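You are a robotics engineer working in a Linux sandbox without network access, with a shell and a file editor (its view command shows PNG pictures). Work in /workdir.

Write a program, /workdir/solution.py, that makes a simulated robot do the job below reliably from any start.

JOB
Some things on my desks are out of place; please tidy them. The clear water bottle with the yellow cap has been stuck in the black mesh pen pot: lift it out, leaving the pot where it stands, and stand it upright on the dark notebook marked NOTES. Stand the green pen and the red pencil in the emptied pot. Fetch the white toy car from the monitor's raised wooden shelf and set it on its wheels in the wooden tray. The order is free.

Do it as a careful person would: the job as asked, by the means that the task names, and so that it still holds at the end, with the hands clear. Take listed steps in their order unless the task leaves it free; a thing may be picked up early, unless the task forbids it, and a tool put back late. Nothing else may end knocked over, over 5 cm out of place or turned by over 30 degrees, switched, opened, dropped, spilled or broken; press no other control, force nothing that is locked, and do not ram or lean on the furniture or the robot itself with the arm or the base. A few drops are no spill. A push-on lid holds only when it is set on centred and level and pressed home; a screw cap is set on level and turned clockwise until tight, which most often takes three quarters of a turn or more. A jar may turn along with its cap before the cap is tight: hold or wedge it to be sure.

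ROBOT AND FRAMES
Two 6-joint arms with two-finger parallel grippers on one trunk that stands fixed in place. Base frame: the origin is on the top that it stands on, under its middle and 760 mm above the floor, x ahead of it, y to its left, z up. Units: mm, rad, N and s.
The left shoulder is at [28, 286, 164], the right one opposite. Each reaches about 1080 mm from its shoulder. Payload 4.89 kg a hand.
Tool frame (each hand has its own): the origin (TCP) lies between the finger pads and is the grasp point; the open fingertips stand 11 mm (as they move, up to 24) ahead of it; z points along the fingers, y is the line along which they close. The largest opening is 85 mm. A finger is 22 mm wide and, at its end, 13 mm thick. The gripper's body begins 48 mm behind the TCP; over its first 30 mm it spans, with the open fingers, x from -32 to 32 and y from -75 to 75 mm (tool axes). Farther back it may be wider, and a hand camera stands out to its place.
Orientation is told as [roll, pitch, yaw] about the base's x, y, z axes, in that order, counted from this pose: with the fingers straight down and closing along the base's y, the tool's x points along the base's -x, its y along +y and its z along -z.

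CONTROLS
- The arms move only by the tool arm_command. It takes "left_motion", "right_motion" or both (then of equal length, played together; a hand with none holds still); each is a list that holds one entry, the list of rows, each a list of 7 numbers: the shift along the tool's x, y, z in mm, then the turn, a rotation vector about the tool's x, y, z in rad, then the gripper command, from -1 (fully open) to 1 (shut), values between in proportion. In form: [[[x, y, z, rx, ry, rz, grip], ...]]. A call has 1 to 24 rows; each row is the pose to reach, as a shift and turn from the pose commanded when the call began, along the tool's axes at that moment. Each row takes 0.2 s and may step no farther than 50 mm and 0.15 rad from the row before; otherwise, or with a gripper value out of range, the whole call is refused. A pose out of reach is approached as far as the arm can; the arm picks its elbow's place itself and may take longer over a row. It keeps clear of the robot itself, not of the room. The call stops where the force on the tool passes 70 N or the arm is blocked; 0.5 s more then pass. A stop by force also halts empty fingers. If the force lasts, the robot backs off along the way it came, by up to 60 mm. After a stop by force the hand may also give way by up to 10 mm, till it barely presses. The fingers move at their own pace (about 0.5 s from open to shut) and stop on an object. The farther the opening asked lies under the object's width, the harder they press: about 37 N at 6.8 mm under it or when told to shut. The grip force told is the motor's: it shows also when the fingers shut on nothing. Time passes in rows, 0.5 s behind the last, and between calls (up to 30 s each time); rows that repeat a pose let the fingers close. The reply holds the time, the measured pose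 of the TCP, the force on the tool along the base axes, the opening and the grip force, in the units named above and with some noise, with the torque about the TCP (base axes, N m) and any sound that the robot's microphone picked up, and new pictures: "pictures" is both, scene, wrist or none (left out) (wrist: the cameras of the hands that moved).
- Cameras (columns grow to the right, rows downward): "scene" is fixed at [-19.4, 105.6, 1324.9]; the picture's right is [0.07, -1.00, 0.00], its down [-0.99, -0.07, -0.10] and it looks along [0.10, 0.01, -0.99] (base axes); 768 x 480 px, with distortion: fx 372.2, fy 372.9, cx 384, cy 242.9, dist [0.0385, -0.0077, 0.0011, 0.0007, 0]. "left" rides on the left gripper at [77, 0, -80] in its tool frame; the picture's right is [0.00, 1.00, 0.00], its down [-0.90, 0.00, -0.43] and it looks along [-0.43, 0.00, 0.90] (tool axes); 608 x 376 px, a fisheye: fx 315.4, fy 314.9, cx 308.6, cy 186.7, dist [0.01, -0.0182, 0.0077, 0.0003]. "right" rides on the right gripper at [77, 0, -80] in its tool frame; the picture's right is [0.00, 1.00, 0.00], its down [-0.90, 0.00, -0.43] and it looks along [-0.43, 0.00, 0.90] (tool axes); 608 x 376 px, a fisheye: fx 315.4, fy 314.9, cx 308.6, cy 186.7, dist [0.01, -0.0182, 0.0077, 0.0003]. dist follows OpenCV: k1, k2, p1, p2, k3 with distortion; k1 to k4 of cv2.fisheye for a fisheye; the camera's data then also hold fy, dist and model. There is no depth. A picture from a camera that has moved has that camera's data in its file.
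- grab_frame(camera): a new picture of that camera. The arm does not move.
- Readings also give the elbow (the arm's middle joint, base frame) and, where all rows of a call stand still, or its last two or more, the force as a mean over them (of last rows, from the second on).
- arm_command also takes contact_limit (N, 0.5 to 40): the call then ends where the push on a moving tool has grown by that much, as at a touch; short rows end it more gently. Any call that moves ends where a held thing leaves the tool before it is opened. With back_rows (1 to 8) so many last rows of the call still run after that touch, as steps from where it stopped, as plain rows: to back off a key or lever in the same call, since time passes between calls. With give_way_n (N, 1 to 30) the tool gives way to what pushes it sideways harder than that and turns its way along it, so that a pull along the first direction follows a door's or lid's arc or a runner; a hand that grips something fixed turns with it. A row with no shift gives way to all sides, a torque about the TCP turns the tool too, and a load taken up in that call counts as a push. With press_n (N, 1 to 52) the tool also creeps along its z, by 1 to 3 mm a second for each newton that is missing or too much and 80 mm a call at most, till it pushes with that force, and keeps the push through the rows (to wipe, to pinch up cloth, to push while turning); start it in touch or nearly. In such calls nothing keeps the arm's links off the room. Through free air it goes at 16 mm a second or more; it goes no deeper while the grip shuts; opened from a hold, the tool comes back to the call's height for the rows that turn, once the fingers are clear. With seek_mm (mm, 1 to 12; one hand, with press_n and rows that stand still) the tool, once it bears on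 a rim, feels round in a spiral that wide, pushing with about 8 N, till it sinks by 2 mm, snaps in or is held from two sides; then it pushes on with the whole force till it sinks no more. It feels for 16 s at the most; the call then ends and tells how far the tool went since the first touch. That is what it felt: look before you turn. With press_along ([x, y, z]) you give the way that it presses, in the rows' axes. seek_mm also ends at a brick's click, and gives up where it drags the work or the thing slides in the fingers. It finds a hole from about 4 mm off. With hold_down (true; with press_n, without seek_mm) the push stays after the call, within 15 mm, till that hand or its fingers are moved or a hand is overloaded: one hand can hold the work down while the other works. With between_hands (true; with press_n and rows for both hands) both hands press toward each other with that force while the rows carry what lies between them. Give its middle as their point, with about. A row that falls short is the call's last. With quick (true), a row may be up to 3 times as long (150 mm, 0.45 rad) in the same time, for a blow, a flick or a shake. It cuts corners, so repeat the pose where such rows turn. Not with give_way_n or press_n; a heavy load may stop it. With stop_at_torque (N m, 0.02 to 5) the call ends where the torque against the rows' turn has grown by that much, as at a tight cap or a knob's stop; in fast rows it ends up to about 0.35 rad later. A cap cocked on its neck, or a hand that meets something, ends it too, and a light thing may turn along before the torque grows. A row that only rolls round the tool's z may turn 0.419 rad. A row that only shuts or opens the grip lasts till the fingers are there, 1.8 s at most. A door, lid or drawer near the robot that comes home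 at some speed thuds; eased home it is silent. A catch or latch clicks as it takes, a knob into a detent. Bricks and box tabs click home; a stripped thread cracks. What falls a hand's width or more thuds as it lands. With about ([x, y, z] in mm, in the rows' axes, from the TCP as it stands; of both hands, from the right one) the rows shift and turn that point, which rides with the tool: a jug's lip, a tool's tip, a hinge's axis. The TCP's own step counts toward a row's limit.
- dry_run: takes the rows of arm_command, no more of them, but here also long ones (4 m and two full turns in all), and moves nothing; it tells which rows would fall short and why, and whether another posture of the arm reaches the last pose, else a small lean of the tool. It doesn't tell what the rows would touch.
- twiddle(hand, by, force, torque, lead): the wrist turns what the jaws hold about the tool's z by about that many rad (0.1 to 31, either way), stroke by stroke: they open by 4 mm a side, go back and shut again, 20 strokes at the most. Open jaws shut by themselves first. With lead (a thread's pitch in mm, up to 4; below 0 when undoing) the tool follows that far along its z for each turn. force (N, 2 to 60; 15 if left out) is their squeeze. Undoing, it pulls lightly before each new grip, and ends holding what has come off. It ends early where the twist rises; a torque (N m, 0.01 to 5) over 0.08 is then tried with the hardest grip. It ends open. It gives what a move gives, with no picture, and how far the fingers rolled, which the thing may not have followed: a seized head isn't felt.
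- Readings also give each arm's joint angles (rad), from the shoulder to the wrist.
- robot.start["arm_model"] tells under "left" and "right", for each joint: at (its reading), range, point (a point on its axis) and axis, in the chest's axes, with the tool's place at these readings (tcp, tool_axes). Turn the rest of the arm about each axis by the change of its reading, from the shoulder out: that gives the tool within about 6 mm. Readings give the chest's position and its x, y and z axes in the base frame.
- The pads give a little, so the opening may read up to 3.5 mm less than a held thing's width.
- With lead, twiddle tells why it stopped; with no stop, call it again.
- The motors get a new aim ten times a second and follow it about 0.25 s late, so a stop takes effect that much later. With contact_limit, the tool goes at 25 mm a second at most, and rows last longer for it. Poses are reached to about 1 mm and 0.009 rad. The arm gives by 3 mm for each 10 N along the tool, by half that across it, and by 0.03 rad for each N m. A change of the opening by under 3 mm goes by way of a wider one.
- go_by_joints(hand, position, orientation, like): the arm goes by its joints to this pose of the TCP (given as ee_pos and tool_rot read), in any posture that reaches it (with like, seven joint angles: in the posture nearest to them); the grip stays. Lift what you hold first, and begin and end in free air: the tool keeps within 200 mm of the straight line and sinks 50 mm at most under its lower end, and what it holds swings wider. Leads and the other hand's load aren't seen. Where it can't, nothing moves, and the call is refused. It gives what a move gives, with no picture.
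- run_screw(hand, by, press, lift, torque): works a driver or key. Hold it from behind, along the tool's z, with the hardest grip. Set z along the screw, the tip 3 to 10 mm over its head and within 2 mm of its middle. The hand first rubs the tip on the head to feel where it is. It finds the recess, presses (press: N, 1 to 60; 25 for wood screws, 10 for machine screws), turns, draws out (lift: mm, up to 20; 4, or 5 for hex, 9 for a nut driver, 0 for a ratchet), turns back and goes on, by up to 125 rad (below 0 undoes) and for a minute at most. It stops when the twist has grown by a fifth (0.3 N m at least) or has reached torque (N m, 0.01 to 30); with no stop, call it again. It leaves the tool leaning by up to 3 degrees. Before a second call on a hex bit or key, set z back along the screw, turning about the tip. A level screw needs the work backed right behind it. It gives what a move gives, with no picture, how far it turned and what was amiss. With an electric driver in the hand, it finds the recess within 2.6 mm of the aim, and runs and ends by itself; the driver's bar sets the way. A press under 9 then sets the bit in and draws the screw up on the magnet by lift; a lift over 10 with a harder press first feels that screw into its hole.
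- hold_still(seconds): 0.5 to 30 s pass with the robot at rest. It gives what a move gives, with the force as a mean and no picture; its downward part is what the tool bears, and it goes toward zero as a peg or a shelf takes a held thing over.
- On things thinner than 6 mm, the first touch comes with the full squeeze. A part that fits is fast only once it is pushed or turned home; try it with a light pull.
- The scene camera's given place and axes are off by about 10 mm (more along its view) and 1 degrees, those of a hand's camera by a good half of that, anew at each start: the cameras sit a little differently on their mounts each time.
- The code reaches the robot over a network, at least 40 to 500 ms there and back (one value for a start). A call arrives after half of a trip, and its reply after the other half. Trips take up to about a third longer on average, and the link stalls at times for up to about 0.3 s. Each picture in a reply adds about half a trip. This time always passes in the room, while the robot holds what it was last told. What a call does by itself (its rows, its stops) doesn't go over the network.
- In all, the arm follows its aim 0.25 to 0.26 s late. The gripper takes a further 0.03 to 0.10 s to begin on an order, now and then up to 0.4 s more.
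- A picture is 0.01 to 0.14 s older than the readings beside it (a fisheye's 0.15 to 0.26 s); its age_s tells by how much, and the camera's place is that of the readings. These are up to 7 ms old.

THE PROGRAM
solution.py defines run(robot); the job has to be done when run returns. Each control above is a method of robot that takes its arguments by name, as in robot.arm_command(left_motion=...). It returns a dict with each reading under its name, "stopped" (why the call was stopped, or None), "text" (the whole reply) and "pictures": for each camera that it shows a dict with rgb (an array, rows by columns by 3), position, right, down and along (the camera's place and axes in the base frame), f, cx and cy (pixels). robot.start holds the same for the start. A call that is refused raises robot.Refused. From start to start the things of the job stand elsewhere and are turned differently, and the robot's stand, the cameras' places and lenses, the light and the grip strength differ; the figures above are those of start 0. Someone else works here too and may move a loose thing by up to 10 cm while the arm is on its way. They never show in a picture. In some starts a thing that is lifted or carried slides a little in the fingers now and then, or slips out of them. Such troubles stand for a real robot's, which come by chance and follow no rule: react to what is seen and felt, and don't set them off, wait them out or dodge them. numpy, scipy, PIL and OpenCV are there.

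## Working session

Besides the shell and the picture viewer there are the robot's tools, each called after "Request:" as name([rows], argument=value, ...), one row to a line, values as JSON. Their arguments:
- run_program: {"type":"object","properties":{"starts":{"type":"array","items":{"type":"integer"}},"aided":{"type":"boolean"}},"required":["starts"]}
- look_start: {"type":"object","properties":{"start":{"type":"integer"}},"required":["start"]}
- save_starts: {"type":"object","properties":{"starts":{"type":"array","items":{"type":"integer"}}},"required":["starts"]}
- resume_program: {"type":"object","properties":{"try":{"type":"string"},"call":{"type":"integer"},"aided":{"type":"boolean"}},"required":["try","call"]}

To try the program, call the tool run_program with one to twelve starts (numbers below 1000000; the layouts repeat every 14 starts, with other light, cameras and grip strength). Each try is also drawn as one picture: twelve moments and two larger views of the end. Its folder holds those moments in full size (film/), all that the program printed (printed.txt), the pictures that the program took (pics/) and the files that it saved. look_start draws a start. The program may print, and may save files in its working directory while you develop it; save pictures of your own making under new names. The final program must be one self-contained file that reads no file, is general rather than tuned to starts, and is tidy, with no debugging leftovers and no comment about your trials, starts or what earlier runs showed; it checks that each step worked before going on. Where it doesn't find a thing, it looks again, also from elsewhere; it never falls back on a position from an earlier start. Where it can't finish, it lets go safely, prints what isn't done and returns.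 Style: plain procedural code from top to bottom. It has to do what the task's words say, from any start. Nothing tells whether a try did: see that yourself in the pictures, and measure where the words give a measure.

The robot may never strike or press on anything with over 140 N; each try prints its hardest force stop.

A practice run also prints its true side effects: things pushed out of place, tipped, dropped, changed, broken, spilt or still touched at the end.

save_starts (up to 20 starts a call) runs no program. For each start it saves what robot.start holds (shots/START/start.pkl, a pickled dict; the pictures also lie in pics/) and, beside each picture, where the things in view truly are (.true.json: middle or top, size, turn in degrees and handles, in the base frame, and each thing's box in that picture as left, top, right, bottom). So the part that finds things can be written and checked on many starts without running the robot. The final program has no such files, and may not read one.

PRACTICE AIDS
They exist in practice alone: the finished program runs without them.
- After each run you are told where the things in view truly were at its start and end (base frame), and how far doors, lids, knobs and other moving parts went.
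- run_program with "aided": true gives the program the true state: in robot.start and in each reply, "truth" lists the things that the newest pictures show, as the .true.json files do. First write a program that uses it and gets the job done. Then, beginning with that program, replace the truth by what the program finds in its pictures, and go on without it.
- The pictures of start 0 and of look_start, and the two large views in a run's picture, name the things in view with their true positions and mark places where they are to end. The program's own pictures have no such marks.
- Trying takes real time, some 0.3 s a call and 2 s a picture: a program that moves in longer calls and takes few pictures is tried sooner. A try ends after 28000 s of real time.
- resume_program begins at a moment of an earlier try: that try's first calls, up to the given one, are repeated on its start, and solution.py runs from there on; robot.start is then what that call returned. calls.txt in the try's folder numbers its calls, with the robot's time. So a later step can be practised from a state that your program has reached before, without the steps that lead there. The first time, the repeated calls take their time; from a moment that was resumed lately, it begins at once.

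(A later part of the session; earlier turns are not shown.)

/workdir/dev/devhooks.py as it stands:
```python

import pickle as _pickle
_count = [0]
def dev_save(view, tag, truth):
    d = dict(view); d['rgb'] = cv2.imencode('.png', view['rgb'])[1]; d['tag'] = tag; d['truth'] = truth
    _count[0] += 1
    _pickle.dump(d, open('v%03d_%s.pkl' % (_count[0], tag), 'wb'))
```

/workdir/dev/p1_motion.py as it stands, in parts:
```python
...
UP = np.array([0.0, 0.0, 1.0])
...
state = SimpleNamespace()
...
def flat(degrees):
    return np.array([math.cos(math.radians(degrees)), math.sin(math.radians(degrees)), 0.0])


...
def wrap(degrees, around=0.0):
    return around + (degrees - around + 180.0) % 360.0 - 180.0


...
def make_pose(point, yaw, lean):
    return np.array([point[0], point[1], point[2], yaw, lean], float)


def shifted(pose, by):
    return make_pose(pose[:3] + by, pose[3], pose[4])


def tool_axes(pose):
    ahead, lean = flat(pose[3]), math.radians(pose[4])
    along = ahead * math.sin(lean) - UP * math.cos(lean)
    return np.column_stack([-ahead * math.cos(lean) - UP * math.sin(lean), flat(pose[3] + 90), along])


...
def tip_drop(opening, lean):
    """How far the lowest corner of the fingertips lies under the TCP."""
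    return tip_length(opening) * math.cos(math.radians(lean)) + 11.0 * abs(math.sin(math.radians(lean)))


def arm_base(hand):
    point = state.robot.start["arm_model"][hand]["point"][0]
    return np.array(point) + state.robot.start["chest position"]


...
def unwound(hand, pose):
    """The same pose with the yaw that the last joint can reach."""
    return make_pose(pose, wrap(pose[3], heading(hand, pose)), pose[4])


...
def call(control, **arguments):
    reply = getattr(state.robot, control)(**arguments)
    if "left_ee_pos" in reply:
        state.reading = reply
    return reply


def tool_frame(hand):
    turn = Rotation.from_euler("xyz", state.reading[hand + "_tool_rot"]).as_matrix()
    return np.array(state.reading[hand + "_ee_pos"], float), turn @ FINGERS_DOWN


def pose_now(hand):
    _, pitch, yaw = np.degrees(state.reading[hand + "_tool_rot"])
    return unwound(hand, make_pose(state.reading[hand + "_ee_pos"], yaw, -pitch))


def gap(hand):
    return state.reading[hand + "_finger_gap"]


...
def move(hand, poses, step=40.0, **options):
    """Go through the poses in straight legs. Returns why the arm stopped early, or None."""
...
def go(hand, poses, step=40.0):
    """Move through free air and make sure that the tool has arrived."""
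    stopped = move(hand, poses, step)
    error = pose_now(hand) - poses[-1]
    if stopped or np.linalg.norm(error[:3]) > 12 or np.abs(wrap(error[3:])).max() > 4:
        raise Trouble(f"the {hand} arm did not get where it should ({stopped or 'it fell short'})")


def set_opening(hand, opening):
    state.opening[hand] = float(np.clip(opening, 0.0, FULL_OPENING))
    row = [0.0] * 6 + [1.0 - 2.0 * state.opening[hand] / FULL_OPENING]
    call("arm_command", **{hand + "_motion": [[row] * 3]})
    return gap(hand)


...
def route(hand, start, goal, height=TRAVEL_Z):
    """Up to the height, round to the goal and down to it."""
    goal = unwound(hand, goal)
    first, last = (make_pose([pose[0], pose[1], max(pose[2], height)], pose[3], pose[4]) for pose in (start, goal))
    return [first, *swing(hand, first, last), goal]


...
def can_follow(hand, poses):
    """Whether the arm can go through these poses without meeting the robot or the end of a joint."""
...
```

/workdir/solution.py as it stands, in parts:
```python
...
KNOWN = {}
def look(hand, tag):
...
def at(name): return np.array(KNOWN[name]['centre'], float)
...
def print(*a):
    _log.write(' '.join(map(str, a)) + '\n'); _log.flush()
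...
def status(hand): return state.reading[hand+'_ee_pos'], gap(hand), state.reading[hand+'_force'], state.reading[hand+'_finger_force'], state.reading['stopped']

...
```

View /workdir/dev/v.png

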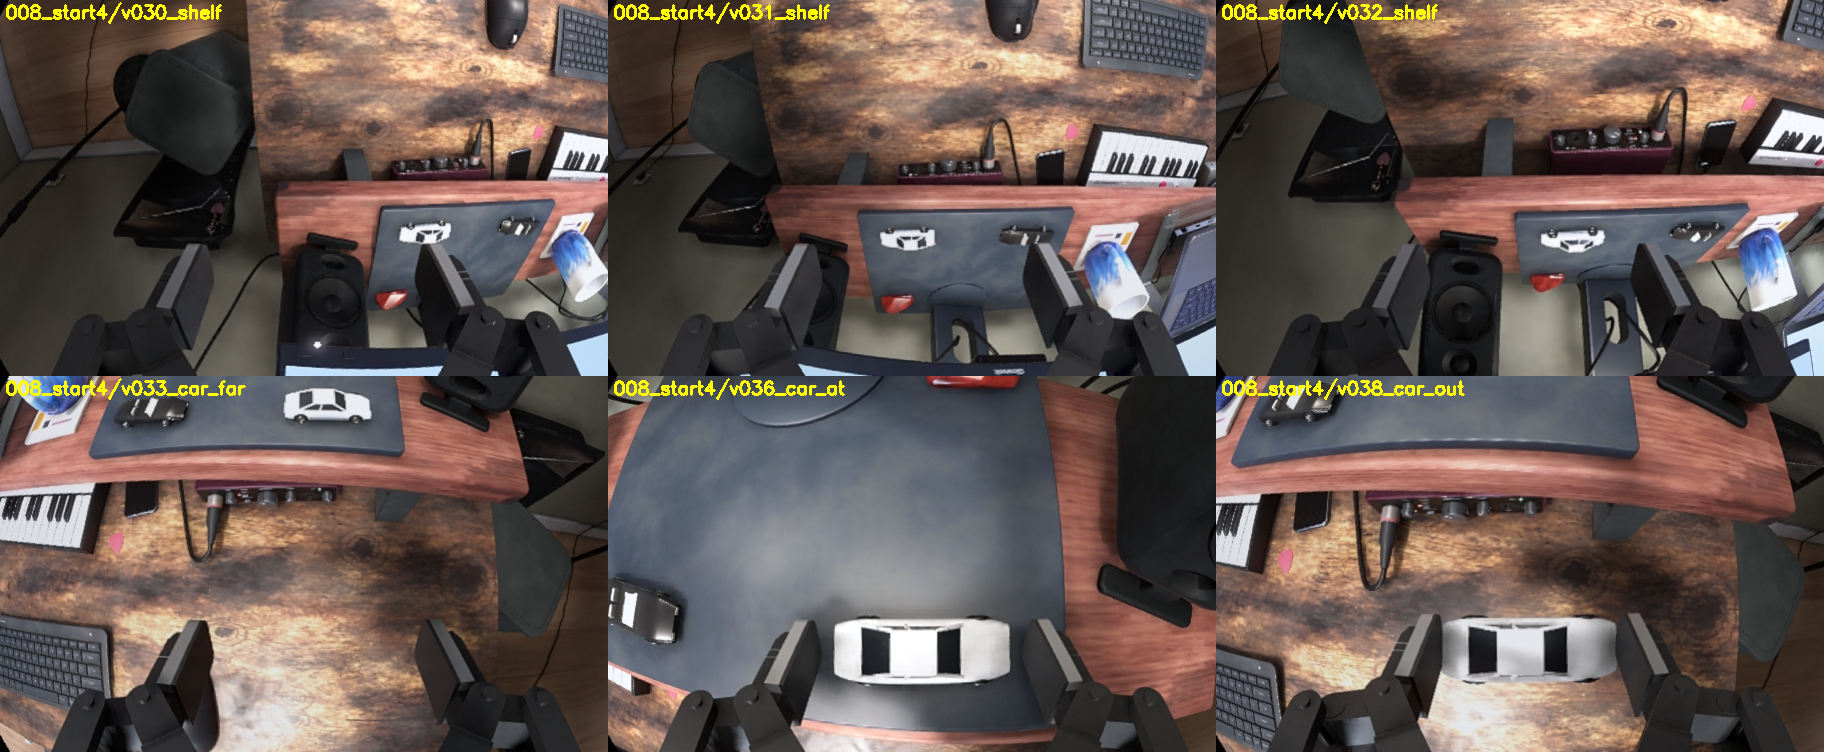

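```bash
cd /workdir/runs && tail -32 008_start5/calls.txt | cut -c1-160; for s in 6 8 11 13; do echo; grep "car pre" 008_start$s/log.txt | cut -c1-20; tail -26 008_start$s/calls.txt | head -12| cut -c1-100; done
```

```text
87 114.1 s arm_command
88 117.2 s arm_command
89 117.3 s grab_frame
90 118.9 s arm_command
91 119.0 s grab_frame
92 120.4 s arm_command
93 120.4 s grab_frame
94 125.4 s arm_command
95 128.8 s arm_command
96 128.8 s grab_frame
97 130.9 s arm_command
98 130.9 s grab_frame
99 131.7 s arm_command
100 131.8 s grab_frame
101 135.0 s arm_command
102 135.0 s grab_frame
103 136.4 s arm_command
104 137.6 s arm_command
105 137.7 s grab_frame
106 139.3 s arm_command
107 139.4 s grab_frame
108 139.5 s grab_frame
109 140.5 s arm_command
110 142.4 s arm_command
111 144.2 s arm_command
112 144.2 s grab_frame
113 149.3 s arm_command
114 154.3 s arm_command
115 156.1 s arm_command
116 156.1 s grab_frame
117 158.9 s arm_command
118 159.0 s grab_frame

240.7 car pre ([-49.
144 226.9 s grab_frame
145 232.4 s arm_command
146 236.0 s arm_command
147 236.5 s grab_frame
148 239.0 s arm_command
149 239.4 s grab_frame
150 240.7 s arm_command
151 241.1 s grab_frame
152 244.8 s arm_command
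153 245.2 s grab_frame
154 247.1 s arm_command
155 248.6 s arm_command

138.1 car pre ([-100
92 126.4 s grab_frame
93 131.5 s arm_command
94 134.9 s arm_command
95 135.0 s grab_frame
96 137.1 s arm_command
97 137.2 s grab_frame
98 138.1 s arm_command
99 138.2 s grab_frame
100 141.2 s arm_command
101 141.3 s grab_frame
102 142.8 s arm_command
103 143.9 s arm_command

195.4 car pre ([-49.
133 188.2 s arm_command
134 191.8 s arm_command
135 192.0 s grab_frame
136 194.2 s arm_command
137 194.4 s grab_frame
138 195.4 s arm_command
139 195.6 s grab_frame
140 199.1 s arm_command
141 199.3 s grab_frame
142 200.9 s arm_command
143 202.0 s arm_command
144 202.2 s grab_frame

164.6 car pre ([-50.
94 156.4 s arm_command
95 160.1 s arm_command
96 160.5 s grab_frame
97 162.9 s arm_command
98 163.3 s grab_frame
99 164.6 s arm_command
100 164.9 s grab_frame
101 168.5 s arm_command
102 168.9 s grab_frame
103 170.8 s arm_command
104 172.0 s arm_command
105 172.3 s grab_frame
```

```bash
cd /workdir/dev && cat > exp1.py <<'EOF'
def run(robot):
    import builtins
    hand='left'
    state.robot, state.reading, state.opening, state.active = robot, robot.start, {"left": 85.0, "right": 85.0}, 'left'
    state.reading = call('hold_still', seconds=0.5)
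    look(hand,'a'); g = pose_now(hand); yaw=g[3]
    set_opening(hand, 71.5); call('hold_still', seconds=0.5); builtins.print('grasp', status(hand))
    def inhand():
        t = KNOWN['toy coupe']; o, A = tool_frame(hand)
        builtins.print('  in hand', round(state.reading['time_s'],1), (A.T@(at('toy coupe')-o)).round(1), t['tilt'], t['yaw'], gap(hand), state.reading['left_finger_force'])
    try:
        go(hand, [shifted(g, 8*UP)], 4); look(hand, 'car_lift'); inhand()
        go(hand, [shifted(g, 8*UP + 150*flat(yaw))], 25); look(hand, 'car_out'); inhand()
        q = unwound(hand, make_pose([g[0]+583, g[1]-887, 180], 0, -38))
        way = route(hand, pose_now(hand), q, 260)
        go(hand, way, 30); look(hand, 'tray'); inhand()
    except Trouble as e:
        builtins.print('TROUBLE', e, status(hand)); look(hand,'t'); inhand()
EOF
cat p1_motion.py devhooks.py exp1.py > ../solution.py
```

```text
(no output)
```

Request:
resume_program(try="008_start5", call=102, aided=true)

```text
start 5: the program crashed; ended at 136 s after 1 calls; force stops 0; side effects: none; picture: runs/009_start5/film.png
truly, at the start (base frame, mm): water bottle middle [350.0, 0.0, 111.0], turned 0.0 degrees; notebook middle [390.0, -160.0, 7.0], turned -88.0 degrees; pen middle [135.0, 45.0, 5.0], turned -91.0 degrees; pen pot top [350.0, 0.0, 4.0], turned 0.0 degrees; pencil middle [207.0, -116.0, 4.0], turned 82.0 degrees; toy coupe middle [-103.0, 947.0, 167.0], turned 4.0 degrees; wooden tray top [480.0, 60.0, 6.0], turned 90.0 degrees; spray bottle trigger middle [513.0, -270.0, 225.0], turned to -0.0 degrees (shut 0.0, open 20.0); power strip switch middle [602.0, 215.0, 40.0], turned to 12.0 degrees (shut -12.0, open 12.0); spray bottle middle [550.0, -270.0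, 135.0], turned 0.0 degrees; water dish middle [540.0, -400.0, 20.0], turned 0.0 degrees; wooden tray middle [480.0, 60.0, 23.0], turned 90.0 degrees; lid middle [350.0, 0.0, 214.0], turned 0.0 degrees; aa battery middle [451.0, 314.0, 7.0], turned 20.0 degrees; crumpled paper ball middle [499.0, -520.0, 16.0]; capo jaw middle [476.0, -310.0, 6.0], turned to -0.0 degrees (shut 0.0, open 25.0)
truly, at the end (base frame, mm): water bottle middle [389.0, -162.0, 120.0], turned 0.0 degrees; notebook middle [390.0, -160.0, 7.0], turned -88.0 degrees; pen middle [359.0, -19.0, 71.0], turned -60.0 degrees; pen pot top [350.0, 0.0, 4.0], turned 0.0 degrees; pencil middle [367.0, 1.0, 76.0], turned -5.0 degrees; toy coupe middle [-103.0, 947.0, 167.0], turned 4.0 degrees; wooden tray top [480.0, 60.0, 6.0], turned 90.0 degrees; toy car rear wheel middle [-126.0, 945.0, 161.0], turned to -0.0 degrees (shut 0.0, open 360.0); toy car front wheel middle [-79.0, 949.0, 161.0], turned to -0.0 degrees (shut 0.0, open 360.0); toy car front wheel middle [-251.0, 944.0, 161.0], turned to -0.0 degrees (shut 0.0, open 360.0); polished stone middle [-82.0, 1108.0, 171.0], turned 10.0 degrees; audio interface middle [-173.0, 969.0, 24.0], turned 3.0 degrees; toy roadster middle [-274.0, 946.0, 167.0], turned -4.0 degrees; studio speaker middle [47.0, 1036.0, 247.0], turned -17.0 degrees; microphone lead middle [-45.0, 1094.0, 68.0]; toy car rear wheel middle [-297.0, 948.0, 161.0], turned to -0.0 degrees (shut 0.0, open 360.0)
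truly, parts that move: spray bottle trigger turns from 0 (shut) to 20 (open) degrees: -0 at the start, -0 to -0 on the way, -0 at the end; power strip switch turns from -12 (shut) to 12 (open) degrees: 12 at the start, 12 to 12 on the way, 12 at the end; capo jaw turns from 0 (shut) to 25 (open) degrees: -0 at the start, -0 to -0 on the way, -0 at the end; tempo dial turns from 0 (shut) to 270 (open) degrees: 67.5 at the start, 67.5 to 67.5 on the way, 67.5 at the end; drive gain knob turns from 0 (shut) to 270 (open) degrees: 135 at the start, 135 to 135 on the way, 135 at the end; metronome switch turns from -12 (shut) to 12 (open) degrees: -12 at the start, -12 to -12 on the way, -12 at the end; drive tone knob turns from 0 (shut) to 270 (open) degrees: 135 at the start, 135 to 135 on the way, 135 at the end; monitor screen turns from 0 (shut) to 15 (open) degrees: -0 at the start, -0 to -0 on the way, -0 at the end
Traceback (most recent call last):
  File "solution.py", line 217, in run
    look(hand,'a'); g = pose_now(hand); yaw=g[3]
    ^^^^
NameError: name 'look' is not defined
```

Request:
resume_program(try="008_start8", call=101, aided=true)

```text
start 8: the program crashed; ended at 139 s after 1 calls; force stops 0; side effects: none; picture: runs/010_start8/film.png
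truly, at the start (base frame, mm): water bottle middle [350.0, 0.0, 111.0], turned 0.0 degrees; notebook middle [390.0, -160.0, 7.0], turned -88.0 degrees; pen middle [61.0, 133.0, 5.0], turned 17.0 degrees; pencil middle [219.0, -89.0, 4.0], turned 91.0 degrees; toy coupe middle [-103.0, 947.0, 167.0], turned 4.0 degrees; wooden tray top [480.0, 60.0, 6.0], turned 90.0 degrees; spray bottle trigger middle [513.0, -270.0, 225.0], turned to -0.0 degrees (shut 0.0, open 20.0); lid middle [350.0, 0.0, 214.0], turned 0.0 degrees; spray bottle middle [550.0, -270.0, 135.0], turned 0.0 degrees; guitar capo middle [462.0, -312.0, 6.0], turned 100.0 degrees; capo jaw middle [476.0, -310.0, 6.0], turned to -0.0 degrees (shut 0.0, open 25.0); pen pot middle [350.0, 0.0, 49.0], turned 0.0 degrees; power strip switch middle [602.0, 215.0, 40.0], turned to 12.0 degrees (shut -12.0, open 12.0); drive gain knob middle [266.0, -298.0, 43.0], turned to 135.0 degrees (shut 0.0, open 270.0); patch lead plug middle [299.0, -331.0, 18.0], turned -90.0 degrees; drive tone knob middle [266.0, -332.0, 43.0], turned to 135.0 degrees (shut 0.0, open 270.0)
truly, at the end (base frame, mm): water bottle middle [391.0, -159.0, 120.0], turned 0.0 degrees; notebook middle [390.0, -160.0, 7.0], turned -88.0 degrees; pen middle [367.0, -11.0, 71.0], turned -29.0 degrees; pen pot top [350.0, 0.0, 4.0], turned 0.0 degrees; pencil middle [350.0, -15.0, 75.0], turned 92.0 degrees; toy coupe middle [-103.0, 947.0, 167.0], turned 4.0 degrees; wooden tray top [480.0, 60.0, 6.0], turned 90.0 degrees; toy car rear wheel middle [-126.0, 945.0, 161.0], turned to -0.0 degrees (shut 0.0, open 360.0); toy car front wheel middle [-79.0, 949.0, 161.0], turned to -0.0 degrees (shut 0.0, open 360.0); toy car front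 wheel middle [-251.0, 944.0, 161.0], turned to -0.0 degrees (shut 0.0, open 360.0); polished stone middle [-82.0, 1108.0, 171.0], turned 10.0 degrees; audio interface middle [-173.0, 969.0, 24.0], turned 3.0 degrees; toy roadster middle [-274.0, 946.0, 167.0], turned -4.0 degrees; studio speaker middle [47.0, 1036.0, 247.0], turned -17.0 degrees; microphone lead middle [-45.0, 1094.0, 68.0]; toy car rear wheel middle [-297.0, 948.0, 161.0], turned to -0.0 degrees (shut 0.0, open 360.0)
truly, parts that move: spray bottle trigger turns from 0 (shut) to 20 (open) degrees: -0 at the start, -0 to -0 on the way, -0 at the end; capo jaw turns from 0 (shut) to 25 (open) degrees: -0 at the start, -0 to -0 on the way, -0 at the end; power strip switch turns from -12 (shut) to 12 (open) degrees: 12 at the start, 12 to 12 on the way, 12 at the end; drive gain knob turns from 0 (shut) to 270 (open) degrees: 135 at the start, 135 to 135 on the way, 135 at the end; drive tone knob turns from 0 (shut) to 270 (open) degrees: 135 at the start, 135 to 135 on the way, 135 at the end; tempo dial turns from 0 (shut) to 270 (open) degrees: 67.5 at the start, 67.5 to 67.5 on the way, 67.5 at the end; drive pedal footswitch slides from 0 (shut) to 2 (open) mm: -0 at the start, -0 to -0 on the way, -0 at the end; metronome switch turns from -12 (shut) to 12 (open) degrees: -12 at the start, -12 to -12 on the way, -12 at the end
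Traceback (most recent call last):
  File "solution.py", line 217, in run
    look(hand,'a'); g = pose_now(hand); yaw=g[3]
    ^^^^
NameError: name 'look' is not defined
```

Request:
resume_program(try="008_start13", call=102, aided=true)

```text
start 13: the program crashed; ended at 167 s after 1 calls; force stops 0; side effects: none; picture: runs/011_start13/film.png
truly, at the start (base frame, mm): water bottle middle [400.0, 0.0, 111.0], turned 0.0 degrees; notebook middle [416.0, -140.0, 7.0], turned -87.0 degrees; pen middle [79.0, -139.0, 5.0], turned 87.0 degrees; pen pot top [400.0, 0.0, 4.0], turned 0.0 degrees; pencil middle [165.0, 97.0, 4.0], turned -98.0 degrees; toy coupe middle [-53.0, 947.0, 167.0], turned 4.0 degrees; wooden tray top [530.0, 60.0, 6.0], turned 90.0 degrees; spray bottle trigger middle [563.0, -270.0, 225.0], turned to -0.0 degrees (shut 0.0, open 20.0); spray bottle middle [600.0, -270.0, 135.0], turned 0.0 degrees; power strip switch middle [652.0, 215.0, 40.0], turned to 12.0 degrees (shut -12.0, open 12.0); lid middle [400.0, 0.0, 214.0], turned 0.0 degrees; aa battery middle [501.0, 314.0, 7.0], turned 20.0 degrees; harmonica middle [400.0, 200.0, 11.0], turned -105.0 degrees; wooden tray middle [530.0, 60.0, 23.0], turned 90.0 degrees; guitar string box middle [541.0, 418.0, 12.0], turned -81.0 degrees; bass string box middle [545.0, 418.0, 4.0], turned -90.0 degrees
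truly, at the end (base frame, mm): water bottle middle [419.0, -141.0, 120.0], turned -3.0 degrees; notebook middle [416.0, -140.0, 7.0], turned -87.0 degrees; pen middle [398.0, -12.0, 63.0], turned 139.0 degrees; pen pot top [400.0, 0.0, 4.0], turned 0.0 degrees; pencil middle [387.0, -11.0, 77.0], turned -117.0 degrees; toy coupe middle [-53.0, 947.0, 167.0], turned 4.0 degrees; wooden tray top [530.0, 60.0, 6.0], turned 90.0 degrees; toy car front wheel middle [-29.0, 949.0, 161.0], turned to -0.0 degrees (shut 0.0, open 360.0); toy car rear wheel middle [-76.0, 945.0, 161.0], turned to -0.0 degrees (shut 0.0, open 360.0); toy car front wheel middle [-201.0, 944.0, 161.0], turned to -0.0 degrees (shut 0.0, open 360.0); polished stone middle [-32.0, 1108.0, 171.0], turned 10.0 degrees; audio interface middle [-123.0, 969.0, 24.0], turned 3.0 degrees; toy roadster middle [-224.0, 946.0, 167.0], turned -4.0 degrees; studio speaker middle [97.0, 1036.0, 247.0], turned -17.0 degrees; microphone lead middle [5.0, 1094.0, 68.0]; toy car rear wheel middle [-247.0, 948.0, 161.0], turned to -0.0 degrees (shut 0.0, open 360.0)
truly, parts that move: spray bottle trigger turns from 0 (shut) to 20 (open) degrees: -0 at the start, -0 to -0 on the way, -0 at the end; power strip switch turns from -12 (shut) to 12 (open) degrees: 12 at the start, 12 to 12 on the way, 12 at the end; capo jaw turns from 0 (shut) to 25 (open) degrees: -0 at the start, -0 to -0 on the way, -0 at the end; drive gain knob turns from 0 (shut) to 270 (open) degrees: 135 at the start, 135 to 135 on the way, 135 at the end; drive tone knob turns from 0 (shut) to 270 (open) degrees: 135 at the start, 135 to 135 on the way, 135 at the end; tempo dial turns from 0 (shut) to 270 (open) degrees: 67.5 at the start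, 67.5 to 67.5 on the way, 67.5 at the end; metronome switch turns from -12 (shut) to 12 (open) degrees: -12 at the start, -12 to -12 on the way, -12 at the end; drive pedal footswitch slides from 0 (shut) to 2 (open) mm: -0 at the start, -0 to -0 on the way, -0 at the end
Traceback (most recent call last):
  File "solution.py", line 217, in run
    look(hand,'a'); g = pose_now(hand); yaw=g[3]
    ^^^^
NameError: name 'look' is not defined
```

```bash
cd /workdir/dev && cat p1_motion.py devhooks.py aided1.py exp1.py > ../solution.py && python3 -c "import runpy; runpy.run_path('../solution.py')" && rm -f log.txt
```

```text
(no output)
```

Request:
resume_program(try="008_start5", call=102, aided=true)

```text
start 5: the program ran to its end; ended at 155 s after 12 calls; force stops 0; side effects: car white is still touched; picture: runs/012_start5/film.png
truly, at the start (base frame, mm): water bottle middle [350.0, 0.0, 111.0], turned 0.0 degrees; notebook middle [390.0, -160.0, 7.0], turned -88.0 degrees; pen middle [135.0, 45.0, 5.0], turned -91.0 degrees; pen pot top [350.0, 0.0, 4.0], turned 0.0 degrees; pencil middle [207.0, -116.0, 4.0], turned 82.0 degrees; toy coupe middle [-103.0, 947.0, 167.0], turned 4.0 degrees; wooden tray top [480.0, 60.0, 6.0], turned 90.0 degrees; spray bottle trigger middle [513.0, -270.0, 225.0], turned to -0.0 degrees (shut 0.0, open 20.0); power strip switch middle [602.0, 215.0, 40.0], turned to 12.0 degrees (shut -12.0, open 12.0); spray bottle middle [550.0, -270.0, 135.0], turned 0.0 degrees; water dish middle [540.0, -400.0, 20.0], turned 0.0 degrees; wooden tray middle [480.0, 60.0, 23.0], turned 90.0 degrees; lid middle [350.0, 0.0, 214.0], turned 0.0 degrees; aa battery middle [451.0, 314.0, 7.0], turned 20.0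 degrees; crumpled paper ball middle [499.0, -520.0, 16.0]; capo jaw middle [476.0, -310.0, 6.0], turned to -0.0 degrees (shut 0.0, open 25.0)
truly, at the end (base frame, mm): water bottle middle [389.0, -162.0, 120.0], turned 0.0 degrees; notebook middle [390.0, -160.0, 7.0], turned -88.0 degrees; pen middle [359.0, -19.0, 71.0], turned -60.0 degrees; pen pot top [350.0, 0.0, 4.0], turned 0.0 degrees; pencil middle [367.0, 1.0, 76.0], turned -5.0 degrees; toy coupe middle [475.0, 61.0, 169.0], turned 90.0 degrees; wooden tray top [480.0, 60.0, 6.0], turned 90.0 degrees; toy car rear wheel middle [475.0, 37.0, 164.0], turned to -0.0 degrees (shut 0.0, open 360.0); toy car front wheel middle [475.0, 84.0, 163.0], turned to -7.1 degrees (shut 0.0, open 360.0); wooden tray middle [480.0, 60.0, 23.0], turned 90.0 degrees; pen pot middle [350.0, 0.0, 49.0], turned 0.0 degrees; lid middle [389.0, -162.0, 223.0], turned 0.0 degrees; power strip switch middle [602.0, 215.0, 40.0], turned to 12.0 degrees (shut -12.0, open 12.0); harmonica middle [350.0, 200.0, 11.0], turned -105.0 degrees; sponge middle [240.0, 90.0, 16.0]; aa battery middle [451.0, 314.0, 7.0], turned 20.0 degrees
truly, parts that move: spray bottle trigger turns from 0 (shut) to 20 (open) degrees: -0 at the start, -0 to -0 on the way, -0 at the end; power strip switch turns from -12 (shut) to 12 (open) degrees: 12 at the start, 12 to 12 on the way, 12 at the end; capo jaw turns from 0 (shut) to 25 (open) degrees: -0 at the start, -0 to -0 on the way, -0 at the end; toy car rear wheel turns from 0 (shut) to 360 (open) degrees: -0 at the start, -0 to -0 on the way, -0 at the end; toy car front wheel turns from 0 (shut) to 360 (open) degrees: -0 at the start, -7.5 to -0 on the way, -7.4 at the end; toy car front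 wheel turns from 0 (shut) to 360 (open) degrees: -0 at the start, -0 to -0 on the way, -0 at the end; toy car rear wheel turns from 0 (shut) to 360 (open) degrees: -0 at the start, -0 to -0 on the way, -0 at the end; toy car rear wheel turns from 0 (shut) to 360 (open) degrees: -0 at the start, -0 to -0 on the way, -0 at the end
grasp ([-102.8, 945.9, 178.4], 74.1, [-2.0, 0.6, 0.4], 6.5, None)
  in hand 140.1 [-6.   0.1  9.5] 0 4.0 74.1 5.5
  in hand 142.2 [-5.8  0.2  9.4] 1 4.0 74.1 5.7
  in hand 154.6 [-7.   0.2 10.9] 2 90.0 74.1 5.6
```

Request:
resume_program(try="008_start13", call=102, aided=true)

```text
start 13: the program ran to its end; ended at 178 s after 10 calls; force stops 0; side effects: car white was dropped, not set down; picture: runs/013_start13/film.png
truly, at the start (base frame, mm): water bottle middle [400.0, 0.0, 111.0], turned 0.0 degrees; notebook middle [416.0, -140.0, 7.0], turned -87.0 degrees; pen middle [79.0, -139.0, 5.0], turned 87.0 degrees; pen pot top [400.0, 0.0, 4.0], turned 0.0 degrees; pencil middle [165.0, 97.0, 4.0], turned -98.0 degrees; toy coupe middle [-53.0, 947.0, 167.0], turned 4.0 degrees; wooden tray top [530.0, 60.0, 6.0], turned 90.0 degrees; spray bottle trigger middle [563.0, -270.0, 225.0], turned to -0.0 degrees (shut 0.0, open 20.0); spray bottle middle [600.0, -270.0, 135.0], turned 0.0 degrees; power strip switch middle [652.0, 215.0, 40.0], turned to 12.0 degrees (shut -12.0, open 12.0); lid middle [400.0, 0.0, 214.0], turned 0.0 degrees; aa battery middle [501.0, 314.0, 7.0], turned 20.0 degrees; harmonica middle [400.0, 200.0, 11.0], turned -105.0 degrees; wooden tray middle [530.0, 60.0, 23.0], turned 90.0 degrees; guitar string box middle [541.0, 418.0, 12.0], turned -81.0 degrees; bass string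 box middle [545.0, 418.0, 4.0], turned -90.0 degrees
truly, at the end (base frame, mm): water bottle middle [419.0, -141.0, 120.0], turned -3.0 degrees; notebook middle [416.0, -140.0, 7.0], turned -87.0 degrees; pen middle [398.0, -12.0, 63.0], turned 139.0 degrees; pen pot top [400.0, 0.0, 4.0], turned 0.0 degrees; pencil middle [387.0, -11.0, 77.0], turned -117.0 degrees; toy coupe middle [-27.0, 799.0, 12.0], turned 2.0 degrees; wooden tray top [530.0, 60.0, 6.0], turned 90.0 degrees; toy car front wheel middle [-201.0, 944.0, 161.0], turned to -0.0 degrees (shut 0.0, open 360.0); headphone volume knob middle [-45.0, 918.0, 30.0], turned to 160.0 degrees (shut 0.0, open 270.0); toy roadster middle [-224.0, 946.0, 167.0], turned -4.0 degrees; line gain knob middle [-89.0, 915.0, 30.0], turned to 90.0 degrees (shut 0.0, open 270.0); big volume knob middle [-118.0, 912.0, 23.0], turned to 90.0 degrees (shut 0.0, open 270.0); toy car rear wheel middle [-247.0, 948.0, 161.0], turned to -0.0 degrees (shut 0.0, open 360.0); microphone gain knob middle [-164.0, 910.0, 30.0], turned to 160.0 degrees (shut 0.0, open 270.0); studio speaker middle [97.0, 1036.0, 247.0], turned -17.0 degrees; microphone plug middle [-185.0, 888.0, 23.0], turned 3.0 degrees
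truly, parts that move: spray bottle trigger turns from 0 (shut) to 20 (open) degrees: -0 at the start, -0 to -0 on the way, -0 at the end; power strip switch turns from -12 (shut) to 12 (open) degrees: 12 at the start, 12 to 12 on the way, 12 at the end; toy car front wheel turns from 0 (shut) to 360 (open) degrees: -0 at the start, -6.5 to -0 on the way, -6.5 at the end; toy car rear wheel turns from 0 (shut) to 360 (open) degrees: -0 at the start, -0 to -0 on the way, -0 at the end; toy car front wheel turns from 0 (shut) to 360 (open) degrees: -0 at the start, -0 to -0 on the way, -0 at the end; toy car rear wheel turns from 0 (shut) to 360 (open) degrees: -0 at the start, -0 to -0 on the way, -0 at the end; toy car rear wheel turns from 0 (shut) to 360 (open) degrees: 0.4 at the start, 0.4 to 0.4 on the way, 0.4 at the end; toy car rear wheel turns from 0 (shut) to 360 (open) degrees: 0.8 at the start, 0.8 to 0.8 on the way, 0.8 at the end
grasp ([-52.6, 946.9, 179.5], 74.1, [-0.7, 0.3, 0.7], 11.2, None)
  in hand 172.1 [-7.1  0.3  9.2] 1 4.0 74.1 11.9
  in hand 174.7 [-7.7  0.1  9.5] 1 4.0 74.1 11.8
TROUBLE the left arm did not get where it should (stopped in row 4 (left hand): the held thing left the tool; the commanded pose is now the measured one) ([-42.5, 796.7, 247.6], 74.4, [-0.8, -0.3, -1.9], 0.0, 'stopped in row 4 (left hand): the held thing left the tool; the commanded pose is now the measured one')
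  in hand 176.9 [-145.    14.9  185.8] 0 2.0 74.4 0.0
```

Request:
resume_program(try="008_start8", call=101, aided=true)

```text
start 8: the program ran to its end; ended at 151 s after 10 calls; force stops 0; side effects: car white tipped; car white was dropped, not set down; picture: runs/014_start8/film.png
truly, at the start (base frame, mm): water bottle middle [350.0, 0.0, 111.0], turned 0.0 degrees; notebook middle [390.0, -160.0, 7.0], turned -88.0 degrees; pen middle [61.0, 133.0, 5.0], turned 17.0 degrees; pencil middle [219.0, -89.0, 4.0], turned 91.0 degrees; toy coupe middle [-103.0, 947.0, 167.0], turned 4.0 degrees; wooden tray top [480.0, 60.0, 6.0], turned 90.0 degrees; spray bottle trigger middle [513.0, -270.0, 225.0], turned to -0.0 degrees (shut 0.0, open 20.0); lid middle [350.0, 0.0, 214.0], turned 0.0 degrees; spray bottle middle [550.0, -270.0, 135.0], turned 0.0 degrees; guitar capo middle [462.0, -312.0, 6.0], turned 100.0 degrees; capo jaw middle [476.0, -310.0, 6.0], turned to -0.0 degrees (shut 0.0, open 25.0); pen pot middle [350.0, 0.0, 49.0], turned 0.0 degrees; power strip switch middle [602.0, 215.0, 40.0], turned to 12.0 degrees (shut -12.0, open 12.0); drive gain knob middle [266.0, -298.0, 43.0], turned to 135.0 degrees (shut 0.0, open 270.0); patch lead plug middle [299.0, -331.0, 18.0], turned -90.0 degrees; drive tone knob middle [266.0, -332.0, 43.0], turned to 135.0 degrees (shut 0.0, open 270.0)
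truly, at the end (base frame, mm): water bottle middle [391.0, -159.0, 120.0], turned 0.0 degrees; notebook middle [390.0, -160.0, 7.0], turned -88.0 degrees; pen middle [367.0, -11.0, 71.0], turned -29.0 degrees; pen pot top [350.0, 0.0, 4.0], turned 0.0 degrees; pencil middle [350.0, -15.0, 75.0], turned 92.0 degrees; toy coupe middle [265.0, 835.0, -682.0], turned 145.0 degrees; wooden tray top [480.0, 60.0, 6.0], turned 90.0 degrees; guitar pick middle [371.0, 451.0, 1.0], turned 140.0 degrees; guitar pick middle [280.0, 449.0, 1.0], turned 0.0 degrees; guitar pick middle [326.0, 437.0, 1.0], turned 70.0 degrees; guitar string box middle [491.0, 418.0, 12.0], turned -81.0 degrees; bass string box middle [495.0, 418.0, 4.0], turned -90.0 degrees; studio speaker middle [47.0, 1036.0, 247.0], turned -17.0 degrees
truly, parts that move: spray bottle trigger turns from 0 (shut) to 20 (open) degrees: -0 at the start, -0 to -0 on the way, -0 at the end; capo jaw turns from 0 (shut) to 25 (open) degrees: -0 at the start, -0 to -0 on the way, -0 at the end; power strip switch turns from -12 (shut) to 12 (open) degrees: 12 at the start, 12 to 12 on the way, 12 at the end; drive gain knob turns from 0 (shut) to 270 (open) degrees: 135 at the start, 135 to 135 on the way, 135 at the end; drive tone knob turns from 0 (shut) to 270 (open) degrees: 135 at the start, 135 to 135 on the way, 135 at the end; toy car rear wheel turns from 0 (shut) to 360 (open) degrees: -0 at the start, -0 to -0 on the way, -0 at the end; toy car front wheel turns from 0 (shut) to 360 (open) degrees: -0 at the start, -0 to -0 on the way, -0 at the end; toy car front wheel turns from 0 (shut) to 360 (open) degrees: -0 at the start, -0 to -0 on the way, -0 at the end
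grasp ([-103.3, 946.3, 178.0], 74.0, [0.0, 0.3, 0.5], 8.0, None)
  in hand 143.0 [-5.6  0.3  8.7] 1 4.0 74.0 7.8
  in hand 145.2 [-6.3 -0.4  9. ] 1 4.0 74.0 8.3
TROUBLE the left arm did not get where it should (stopped in row 22 (left hand): the held thing left the tool; the commanded pose is now the measured one) ([383.8, 748.4, 261.7], 71.5, [0.1, -0.1, 0.1], 0.0, 'stopped in row 22 (left hand): the held thing left the tool; the commanded pose is now the measured one')
  in hand 150.7 [-717.4  -15.5  667. ] 66 -166.0 71.5 0.0
```

Request:
resume_program(try="008_start6", call=153, aided=true)

```text
start 6: the program ran to its end; ended at 252 s after 8 calls; force stops 0; side effects: car white was dropped, not set down; picture: runs/015_start6/film.png
truly, at the start (base frame, mm): water bottle middle [400.0, 0.0, 111.0], turned 0.0 degrees; notebook middle [440.0, -160.0, 7.0], turned -88.0 degrees; pen middle [220.0, -5.0, 5.0], turned 171.0 degrees; pen pot top [400.0, 0.0, 4.0], turned 0.0 degrees; pencil middle [78.0, -143.0, 4.0], turned 137.0 degrees; toy coupe middle [-53.0, 947.0, 167.0], turned 4.0 degrees; wooden tray top [530.0, 60.0, 6.0], turned 90.0 degrees; spray bottle trigger middle [563.0, -270.0, 225.0], turned to -0.0 degrees (shut 0.0, open 20.0); lid middle [400.0, 0.0, 214.0], turned 0.0 degrees; wooden tray middle [530.0, 60.0, 23.0], turned 90.0 degrees; power strip switch middle [652.0, 215.0, 40.0], turned to 12.0 degrees (shut -12.0, open 12.0); spray bottle middle [600.0, -270.0, 135.0], turned 0.0 degrees; pen pot middle [400.0, 0.0, 49.0], turned 0.0 degrees; harmonica middle [400.0, 200.0, 11.0], turned -105.0 degrees; aa battery middle [501.0, 314.0, 7.0], turned 20.0 degrees; sponge middle [290.0, 90.0, 16.0]
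truly, at the end (base frame, mm): water bottle middle [442.0, -164.0, 120.0], turned 0.0 degrees; notebook middle [440.0, -160.0, 7.0], turned -88.0 degrees; pen middle [403.0, -10.0, 63.0], turned 168.0 degrees; pen pot top [400.0, 0.0, 4.0], turned 0.0 degrees; pencil middle [393.0, -15.0, 76.0], turned 94.0 degrees; toy coupe middle [-127.0, 691.0, 12.0], turned 159.0 degrees; wooden tray top [530.0, 60.0, 6.0], turned 90.0 degrees; headphone volume knob middle [-45.0, 918.0, 30.0], turned to 160.0 degrees (shut 0.0, open 270.0); line gain knob middle [-89.0, 915.0, 30.0], turned to 90.0 degrees (shut 0.0, open 270.0); toy car front wheel middle [-201.0, 944.0, 161.0], turned to -0.0 degrees (shut 0.0, open 360.0); big volume knob middle [-118.0, 912.0, 23.0], turned to 90.0 degrees (shut 0.0, open 270.0); microphone gain knob middle [-164.0, 910.0, 30.0], turned to 160.0 degrees (shut 0.0, open 270.0); toy roadster middle [-224.0, 946.0, 167.0], turned -4.0 degrees; microphone plug middle [-185.0, 888.0, 23.0], turned 3.0 degrees; audio interface middle [-123.0, 969.0, 24.0], turned 3.0 degrees; toy car rear wheel middle [-247.0, 948.0, 161.0], turned to -0.0 degrees (shut 0.0, open 360.0)
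truly, parts that move: spray bottle trigger turns from 0 (shut) to 20 (open) degrees: -0 at the start, -0 to -0 on the way, -0 at the end; power strip switch turns from -12 (shut) to 12 (open) degrees: 12 at the start, 12 to 12 on the way, 12 at the end; capo jaw turns from 0 (shut) to 25 (open) degrees: -0 at the start, -0 to -0 on the way, -0 at the end; tempo dial turns from 0 (shut) to 270 (open) degrees: 67.5 at the start, 67.5 to 67.5 on the way, 67.5 at the end; metronome switch turns from -12 (shut) to 12 (open) degrees: -12 at the start, -12 to -12 on the way, -12 at the end; drive gain knob turns from 0 (shut) to 270 (open) degrees: 135 at the start, 135 to 135 on the way, 135 at the end; drive tone knob turns from 0 (shut) to 270 (open) degrees: 135 at the start, 135 to 135 on the way, 135 at the end; drive pedal footswitch slides from 0 (shut) to 2 (open) mm: -0 at the start, -0 to -0 on the way, -0 at the end
grasp ([-54.5, 945.3, 180.5], 73.8, [0.2, 0.5, 0.4], 10.1, None)
  in hand 248.2 [-6.7  0.2 11.4] 0 4.0 73.8 9.3
TROUBLE the left arm did not get where it should (stopped in row 6 (left hand): the held thing left the tool; the commanded pose is now the measured one) ([-44.1, 826.7, 189.3], 75.6, [0.4, 0.1, 1.0], 0.8, 'stopped in row 6 (left hand): the held thing left the tool; the commanded pose is now the measured one')
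  in hand 250.9 [-211.1  -92.8   59.4] 0 159.0 75.6 0.8
```

View /workdir/runs/015_start6/film.png

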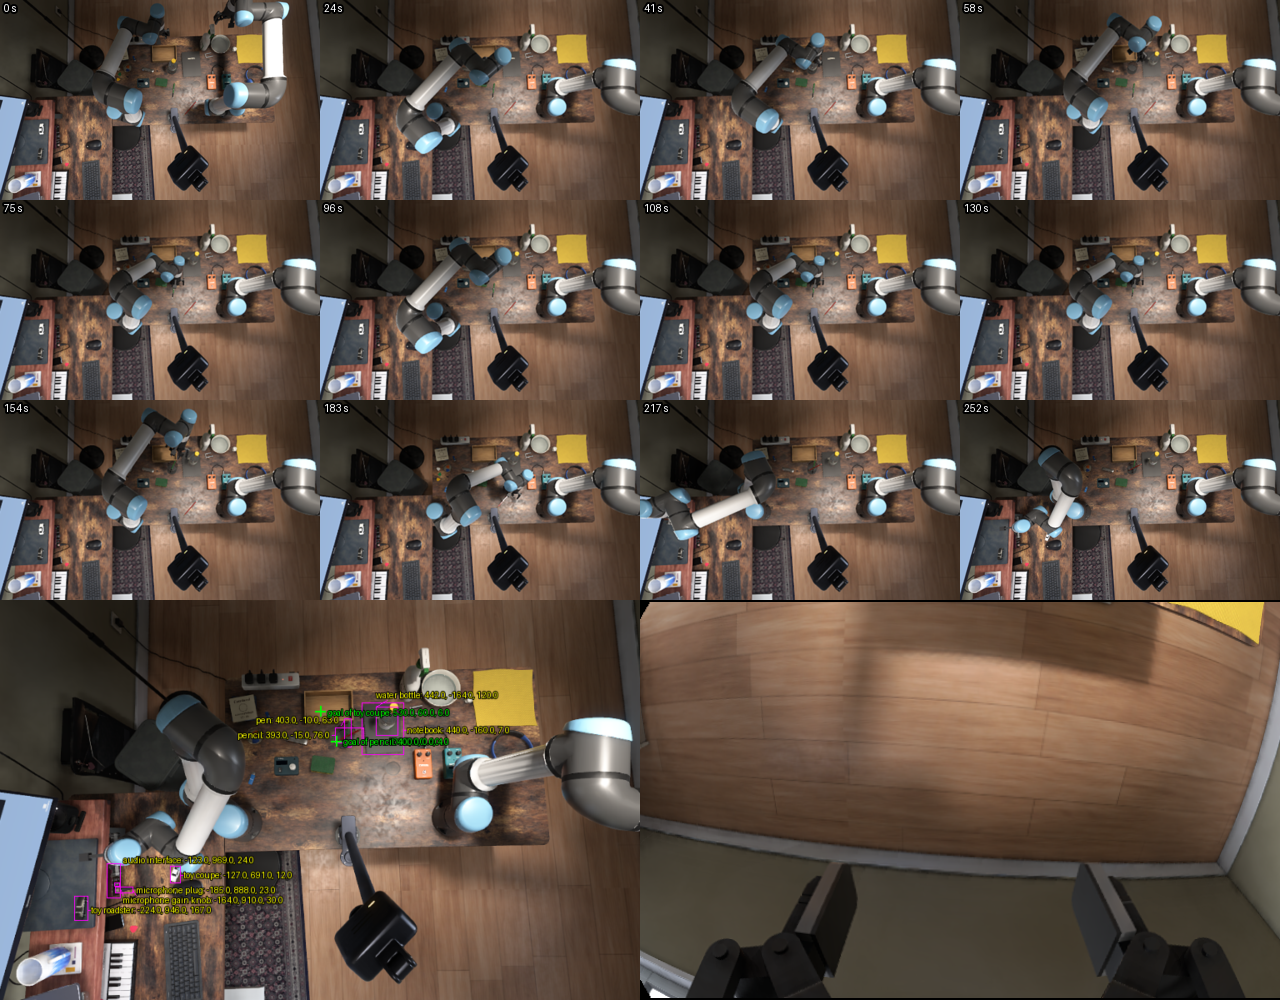

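```bash
cd /workdir/runs && for s in 4 5 6 7 8 9 10 11 12 13; do echo "== $s"; sed '/car pre/,$d' 008_start$s/log.txt | grep -E "in hand|TROUBLE|grasp" | sed -E 's/ +in hand//; s/\(\[[^]]*\],//; s/\[[-0-9.]+, [-0-9.]+, [-0-9.]+\],//; s/, None\)//; s/\[[0-9.]+, [0-9.]+\]$//' | cut -c1-75 | tr '\n' '|' | tr -s ' '; echo; done
```

```text
== 4
39.1 bottle grasp 30.8, 23.2| bottle [ 1.9 -0.6 -114.2] 1| bottle [ 1.7 -1.3 -114.2] 1|73.4 pen grasp 9.4, 22.4| [21.8 -0.4 40.7] 2 -51.0 | [22.1 -0.3 41.2] 76 -35.0 | [21.7 -0.2 40.9] 76 -35.0 |108.3 pencil grasp 6.8, 22.6| [38.7 0.5 35.2] 10 131.0 | [38.3 1.6 35.3] 76 85.0 | [38.4 1.1 34.6] 76 85.0 |
== 5
31.4 bottle grasp 31.1, 39.4| bottle [ 0.5 -1.1 -115.2] 0| bottle [ 1.3 -2.6 -115.6] 0|58.2 pen grasp 9.1, 39.5| [22.7 -0.8 42.4] 2 -92.0 | [23.4 -0.8 44.1] 77 -60.0 | [23.5 -0.7 45. ] 77 -60.0 |88.5 pencil grasp 7.5, 39.5| [33.7 1.2 51.7] 1 81.0 | [33.7 0.6 50.9] 76 -2.0 | [33.9 0.9 51.1] 76 -2.0 |
== 6
38.4 bottle grasp 31.1, 35.6| bottle [ -0.4 -1.2 -114.7] 0| bottle [ 0.6 -1.4 -114.2] 0|76.6 pen grasp 12.4, 36.2| [ 8.1 1.5 59.9] 0 170.0 |79.8 TROUBLE the left arm did not get where it should (stopped in row 1 (le|113.3 pen grasp 11.8, 36.2|133.4 pen grasp 10.0, 35.6| [24.3 0.4 34.9] 40 172.0 | [23.7 0.2 34.8] 79 155.0 | [24.3 0.2 34.3] 79 153.0 |186.1 pencil grasp 7.1, 35.5| [36.2 -0.4 42. ] 99 138.0 | [36. -0.6 41.5] 90 93.0 | [36.2 -1.1 41.4] 89 90.0 |
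== 7
37.5 bottle grasp 31.3, 28.7| bottle [ 0.7 -0.3 -113.8] 0| bottle [ 2.3 0.5 -113.9] 1|74.0 pen grasp 12.1, 28.5| [25.3 -0.2 29.3] 8 47.0 | [25. -0.4 28.8] 76 123.0 | [24.8 0.3 28.9] 76 123.0 |111.7 pencil grasp 7.3, 29.2| [34.7 0.2 51.9] 1 -136.0 | [34.2 0.5 51.7] 76 -180.0 | [34.1 0. 51.5] 76 -180.0 |
== 8
32.6 bottle grasp 31.2, 37.4| bottle [ 1.3 -0.3 -115.3] 1| bottle [ 0.9 -1.1 -114.8] 0|64.1 pen grasp 9.3, 38.2| [21.9 -0.1 40.5] 2 16.0 | [22.8 -1.6 41.9] 76 -32.0 | [22.9 -0.9 41.3] 76 -30.0 |94.4 pencil grasp 6.6, 37.1| [39.4 1.8 35.6] 15 90.0 | [39.8 0.4 35.6] 76 86.0 | [39.3 0.8 35.3] 76 88.0 |
== 9
34.6 bottle grasp 31.3, 37.6| bottle [ -0.4 1.1 -115.1] 0| bottle [ -1.3 1.4 -114.8] 0|72.8 pen grasp 9.5, 37.6| [24.4 -0.7 30.5] 4 91.0 | [24. -0.9 30.2] 76 -35.0 | [23.8 -1. 30.7] 76 -32.0 |112.7 pencil grasp 7.7, 37.3| [34.6 0.3 51.3] 1 105.0 | [34.7 -0.3 51.5] 76 29.0 | [34.5 -0.4 51.3] 76 29.0 |
== 10
35.2 bottle grasp 31.2, 22.4| bottle [ -0.3 1. -114.7] 0| bottle [ 3.000e-01 -1.000e-01 -1.146e+02] 0|70.8 pen grasp 12.4, 22.8| [19.8 0.4 40.1] 3 115.0 | [18.8 0.4 40.9] 76 119.0 | [19.9 -0.1 40.7] 76 119.0 |107.7 pencil grasp 7.6, 22.8| [31.5 0.5 51. ] 1 94.0 | [32.7 -0.4 50.7] 76 0.0 | [32.7 -0.7 50. ] 76 2.0 |
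== 11
34.5 bottle grasp 31.4, 33.5| bottle [ 0.6 -0.2 -115.3] 1| bottle [ 6.000e-01 1.000e-01 -1.142e+02] 0|66.1 pen grasp 12.0, 34.0|82.7 pen grasp 12.2, 33.9| [21.7 -0.8 35.7] 51 97.0 |87.4 TROUBLE the left arm did not get where it should (stopped in row 12 (l|115.6 pen grasp 12.4, 34.2| [25.3 -0.4 35.9] 22 91.0 | [24.8 0.1 35.8] 77 119.0 | [25. -0.1 36.4] 77 119.0 |148.0 pencil grasp 7.7, 33.8| [31.3 -0.2 51.6] 5 144.0 | [26.4 -0.4 56.7] 87 174.0 | [26.4 0.1 56.7] 87 174.0 |
== 12
36.0 bottle grasp 31.2, 23.6| bottle [ -2.1 0.8 -114.5] 1| bottle [ -2.8 1.1 -115. ] 1|71.8 pen grasp 9.8, 24.2| [21.5 -0.2 41.3] 3 97.0 | [21.7 -0.1 40.9] 76 -36.0 | [21. -0.9 41.9] 76 -33.0 |106.0 pencil grasp 7.6, 24.1| [37.1 -0.4 42.8] 1 111.0 | [37.8 -0. 42.3] 76 90.0 | [37.4 0.8 42.5] 76 87.0 |
== 13
37.6 bottle grasp 31.2, 41.2| bottle [ 1.2 -0.4 -115. ] 0| bottle [ 0.5 -0.7 -114.4] 0|75.3 pen grasp 11.9, 41.3| [24.2 0.1 35. ] 1 87.0 | [23.6 -0.2 34.2] 76 124.0 | [24.3 -0.2 34.5] 76 121.0 |112.4 pencil grasp 7.7, 41.0| [33.1 -0.5 50.4] 1 -98.0 | [32.9 -0.2 50.9] 76 -120.0 | [33.3 -0.5 50.3] 76 -120.0 |
```

```bash
cd /workdir/dev && cat > exp2.py <<'EOF'
def run(robot):
    import builtins
    hand='left'
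    state.robot, state.reading, state.opening, state.active = robot, robot.start, {"left": 85.0, "right": 85.0}, 'left'
    state.reading = call('hold_still', seconds=0.5)
    look(hand,'a'); g = pose_now(hand); yaw=g[3]
    def inhand():
        t = KNOWN['toy coupe']; o, A = tool_frame(hand)
        builtins.print('  in hand', round(state.reading['time_s'],1), (A.T@(at('toy coupe')-o)).round(1), t['tilt'], t['yaw'], gap(hand), state.reading['left_finger_force'])
    try:
        set_opening(hand, 70.5)
        t = make_pose(g, yaw-58, g[4])
        go(hand, [shifted(g, 3*UP), shifted(t, 3*UP)], 4); 
        move(hand, [shifted(t, -2*UP)], 2, contact_limit=3); look(hand, 'turned'); inhand()
        set_opening(hand, 85)
        go(hand, [shifted(t, 6*UP), shifted(t, 6*UP + 70*flat(t[3]))], 20); look(hand, 'turned2'); inhand()
        c = at('toy coupe'); yaw = wrap(KNOWN['toy coupe']['yaw'], 300); lean=-38
        g = make_pose([0,0,0], yaw, lean); A = tool_axes(g)
        g = make_pose(c*[1,1,0] - (A[:,2]*23.6 + A[:,0]*-11)*[1,1,0] - 2*flat(yaw) + UP*(159 + tip_drop(27, lean) + 0.7), yaw, lean)
        set_opening(hand, 52)
        go(hand, [make_pose(g[:3] + 3*UP + 90*flat(260), 260, lean), shifted(g, 3*UP + 70*flat(yaw))], 25); look(hand, 'car_near'); inhand()
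        st = move(hand, [shifted(g, 3*UP), g], 5, contact_limit=4); look(hand, 'car_at'); builtins.print(st, g.round(1))
        set_opening(hand, 0); builtins.print('grasp', status(hand))
        go(hand, [shifted(g, 4*UP)], 4); look(hand, 'car_lift'); inhand()
        out = shifted(g, 4*UP + 170*flat(yaw))
        go(hand, [out], 25); look(hand, 'car_out'); inhand()
        base = arm_base(hand)*[1,1,0]
        for r in (130, 150, 170, 200):
          for z in (60, 100):
            way = [make_pose(base + 300*flat(80) + 100*UP, 80, lean)] + [make_pose(base + r*flat(a) + z*UP, a, lean) for a in (70, 50, 30, 10, -10)]
            ok = can_follow(hand, [make_pose(out, 190, lean)] + way); builtins.print(r, z, ok, '' if ok else state.dry_text[:110])
        for k in range(3):
            go(hand, [make_pose(out[:3] + [60,-60,30], 250, lean), out], 20); look(hand, 'shake'); inhand()
    except Trouble as e:
        builtins.print('TROUBLE', e, status(hand)); look(hand,'t'); inhand()
EOF
cat p1_motion.py devhooks.py aided1.py exp2.py > ../solution.py
```

```text
(no output)
```

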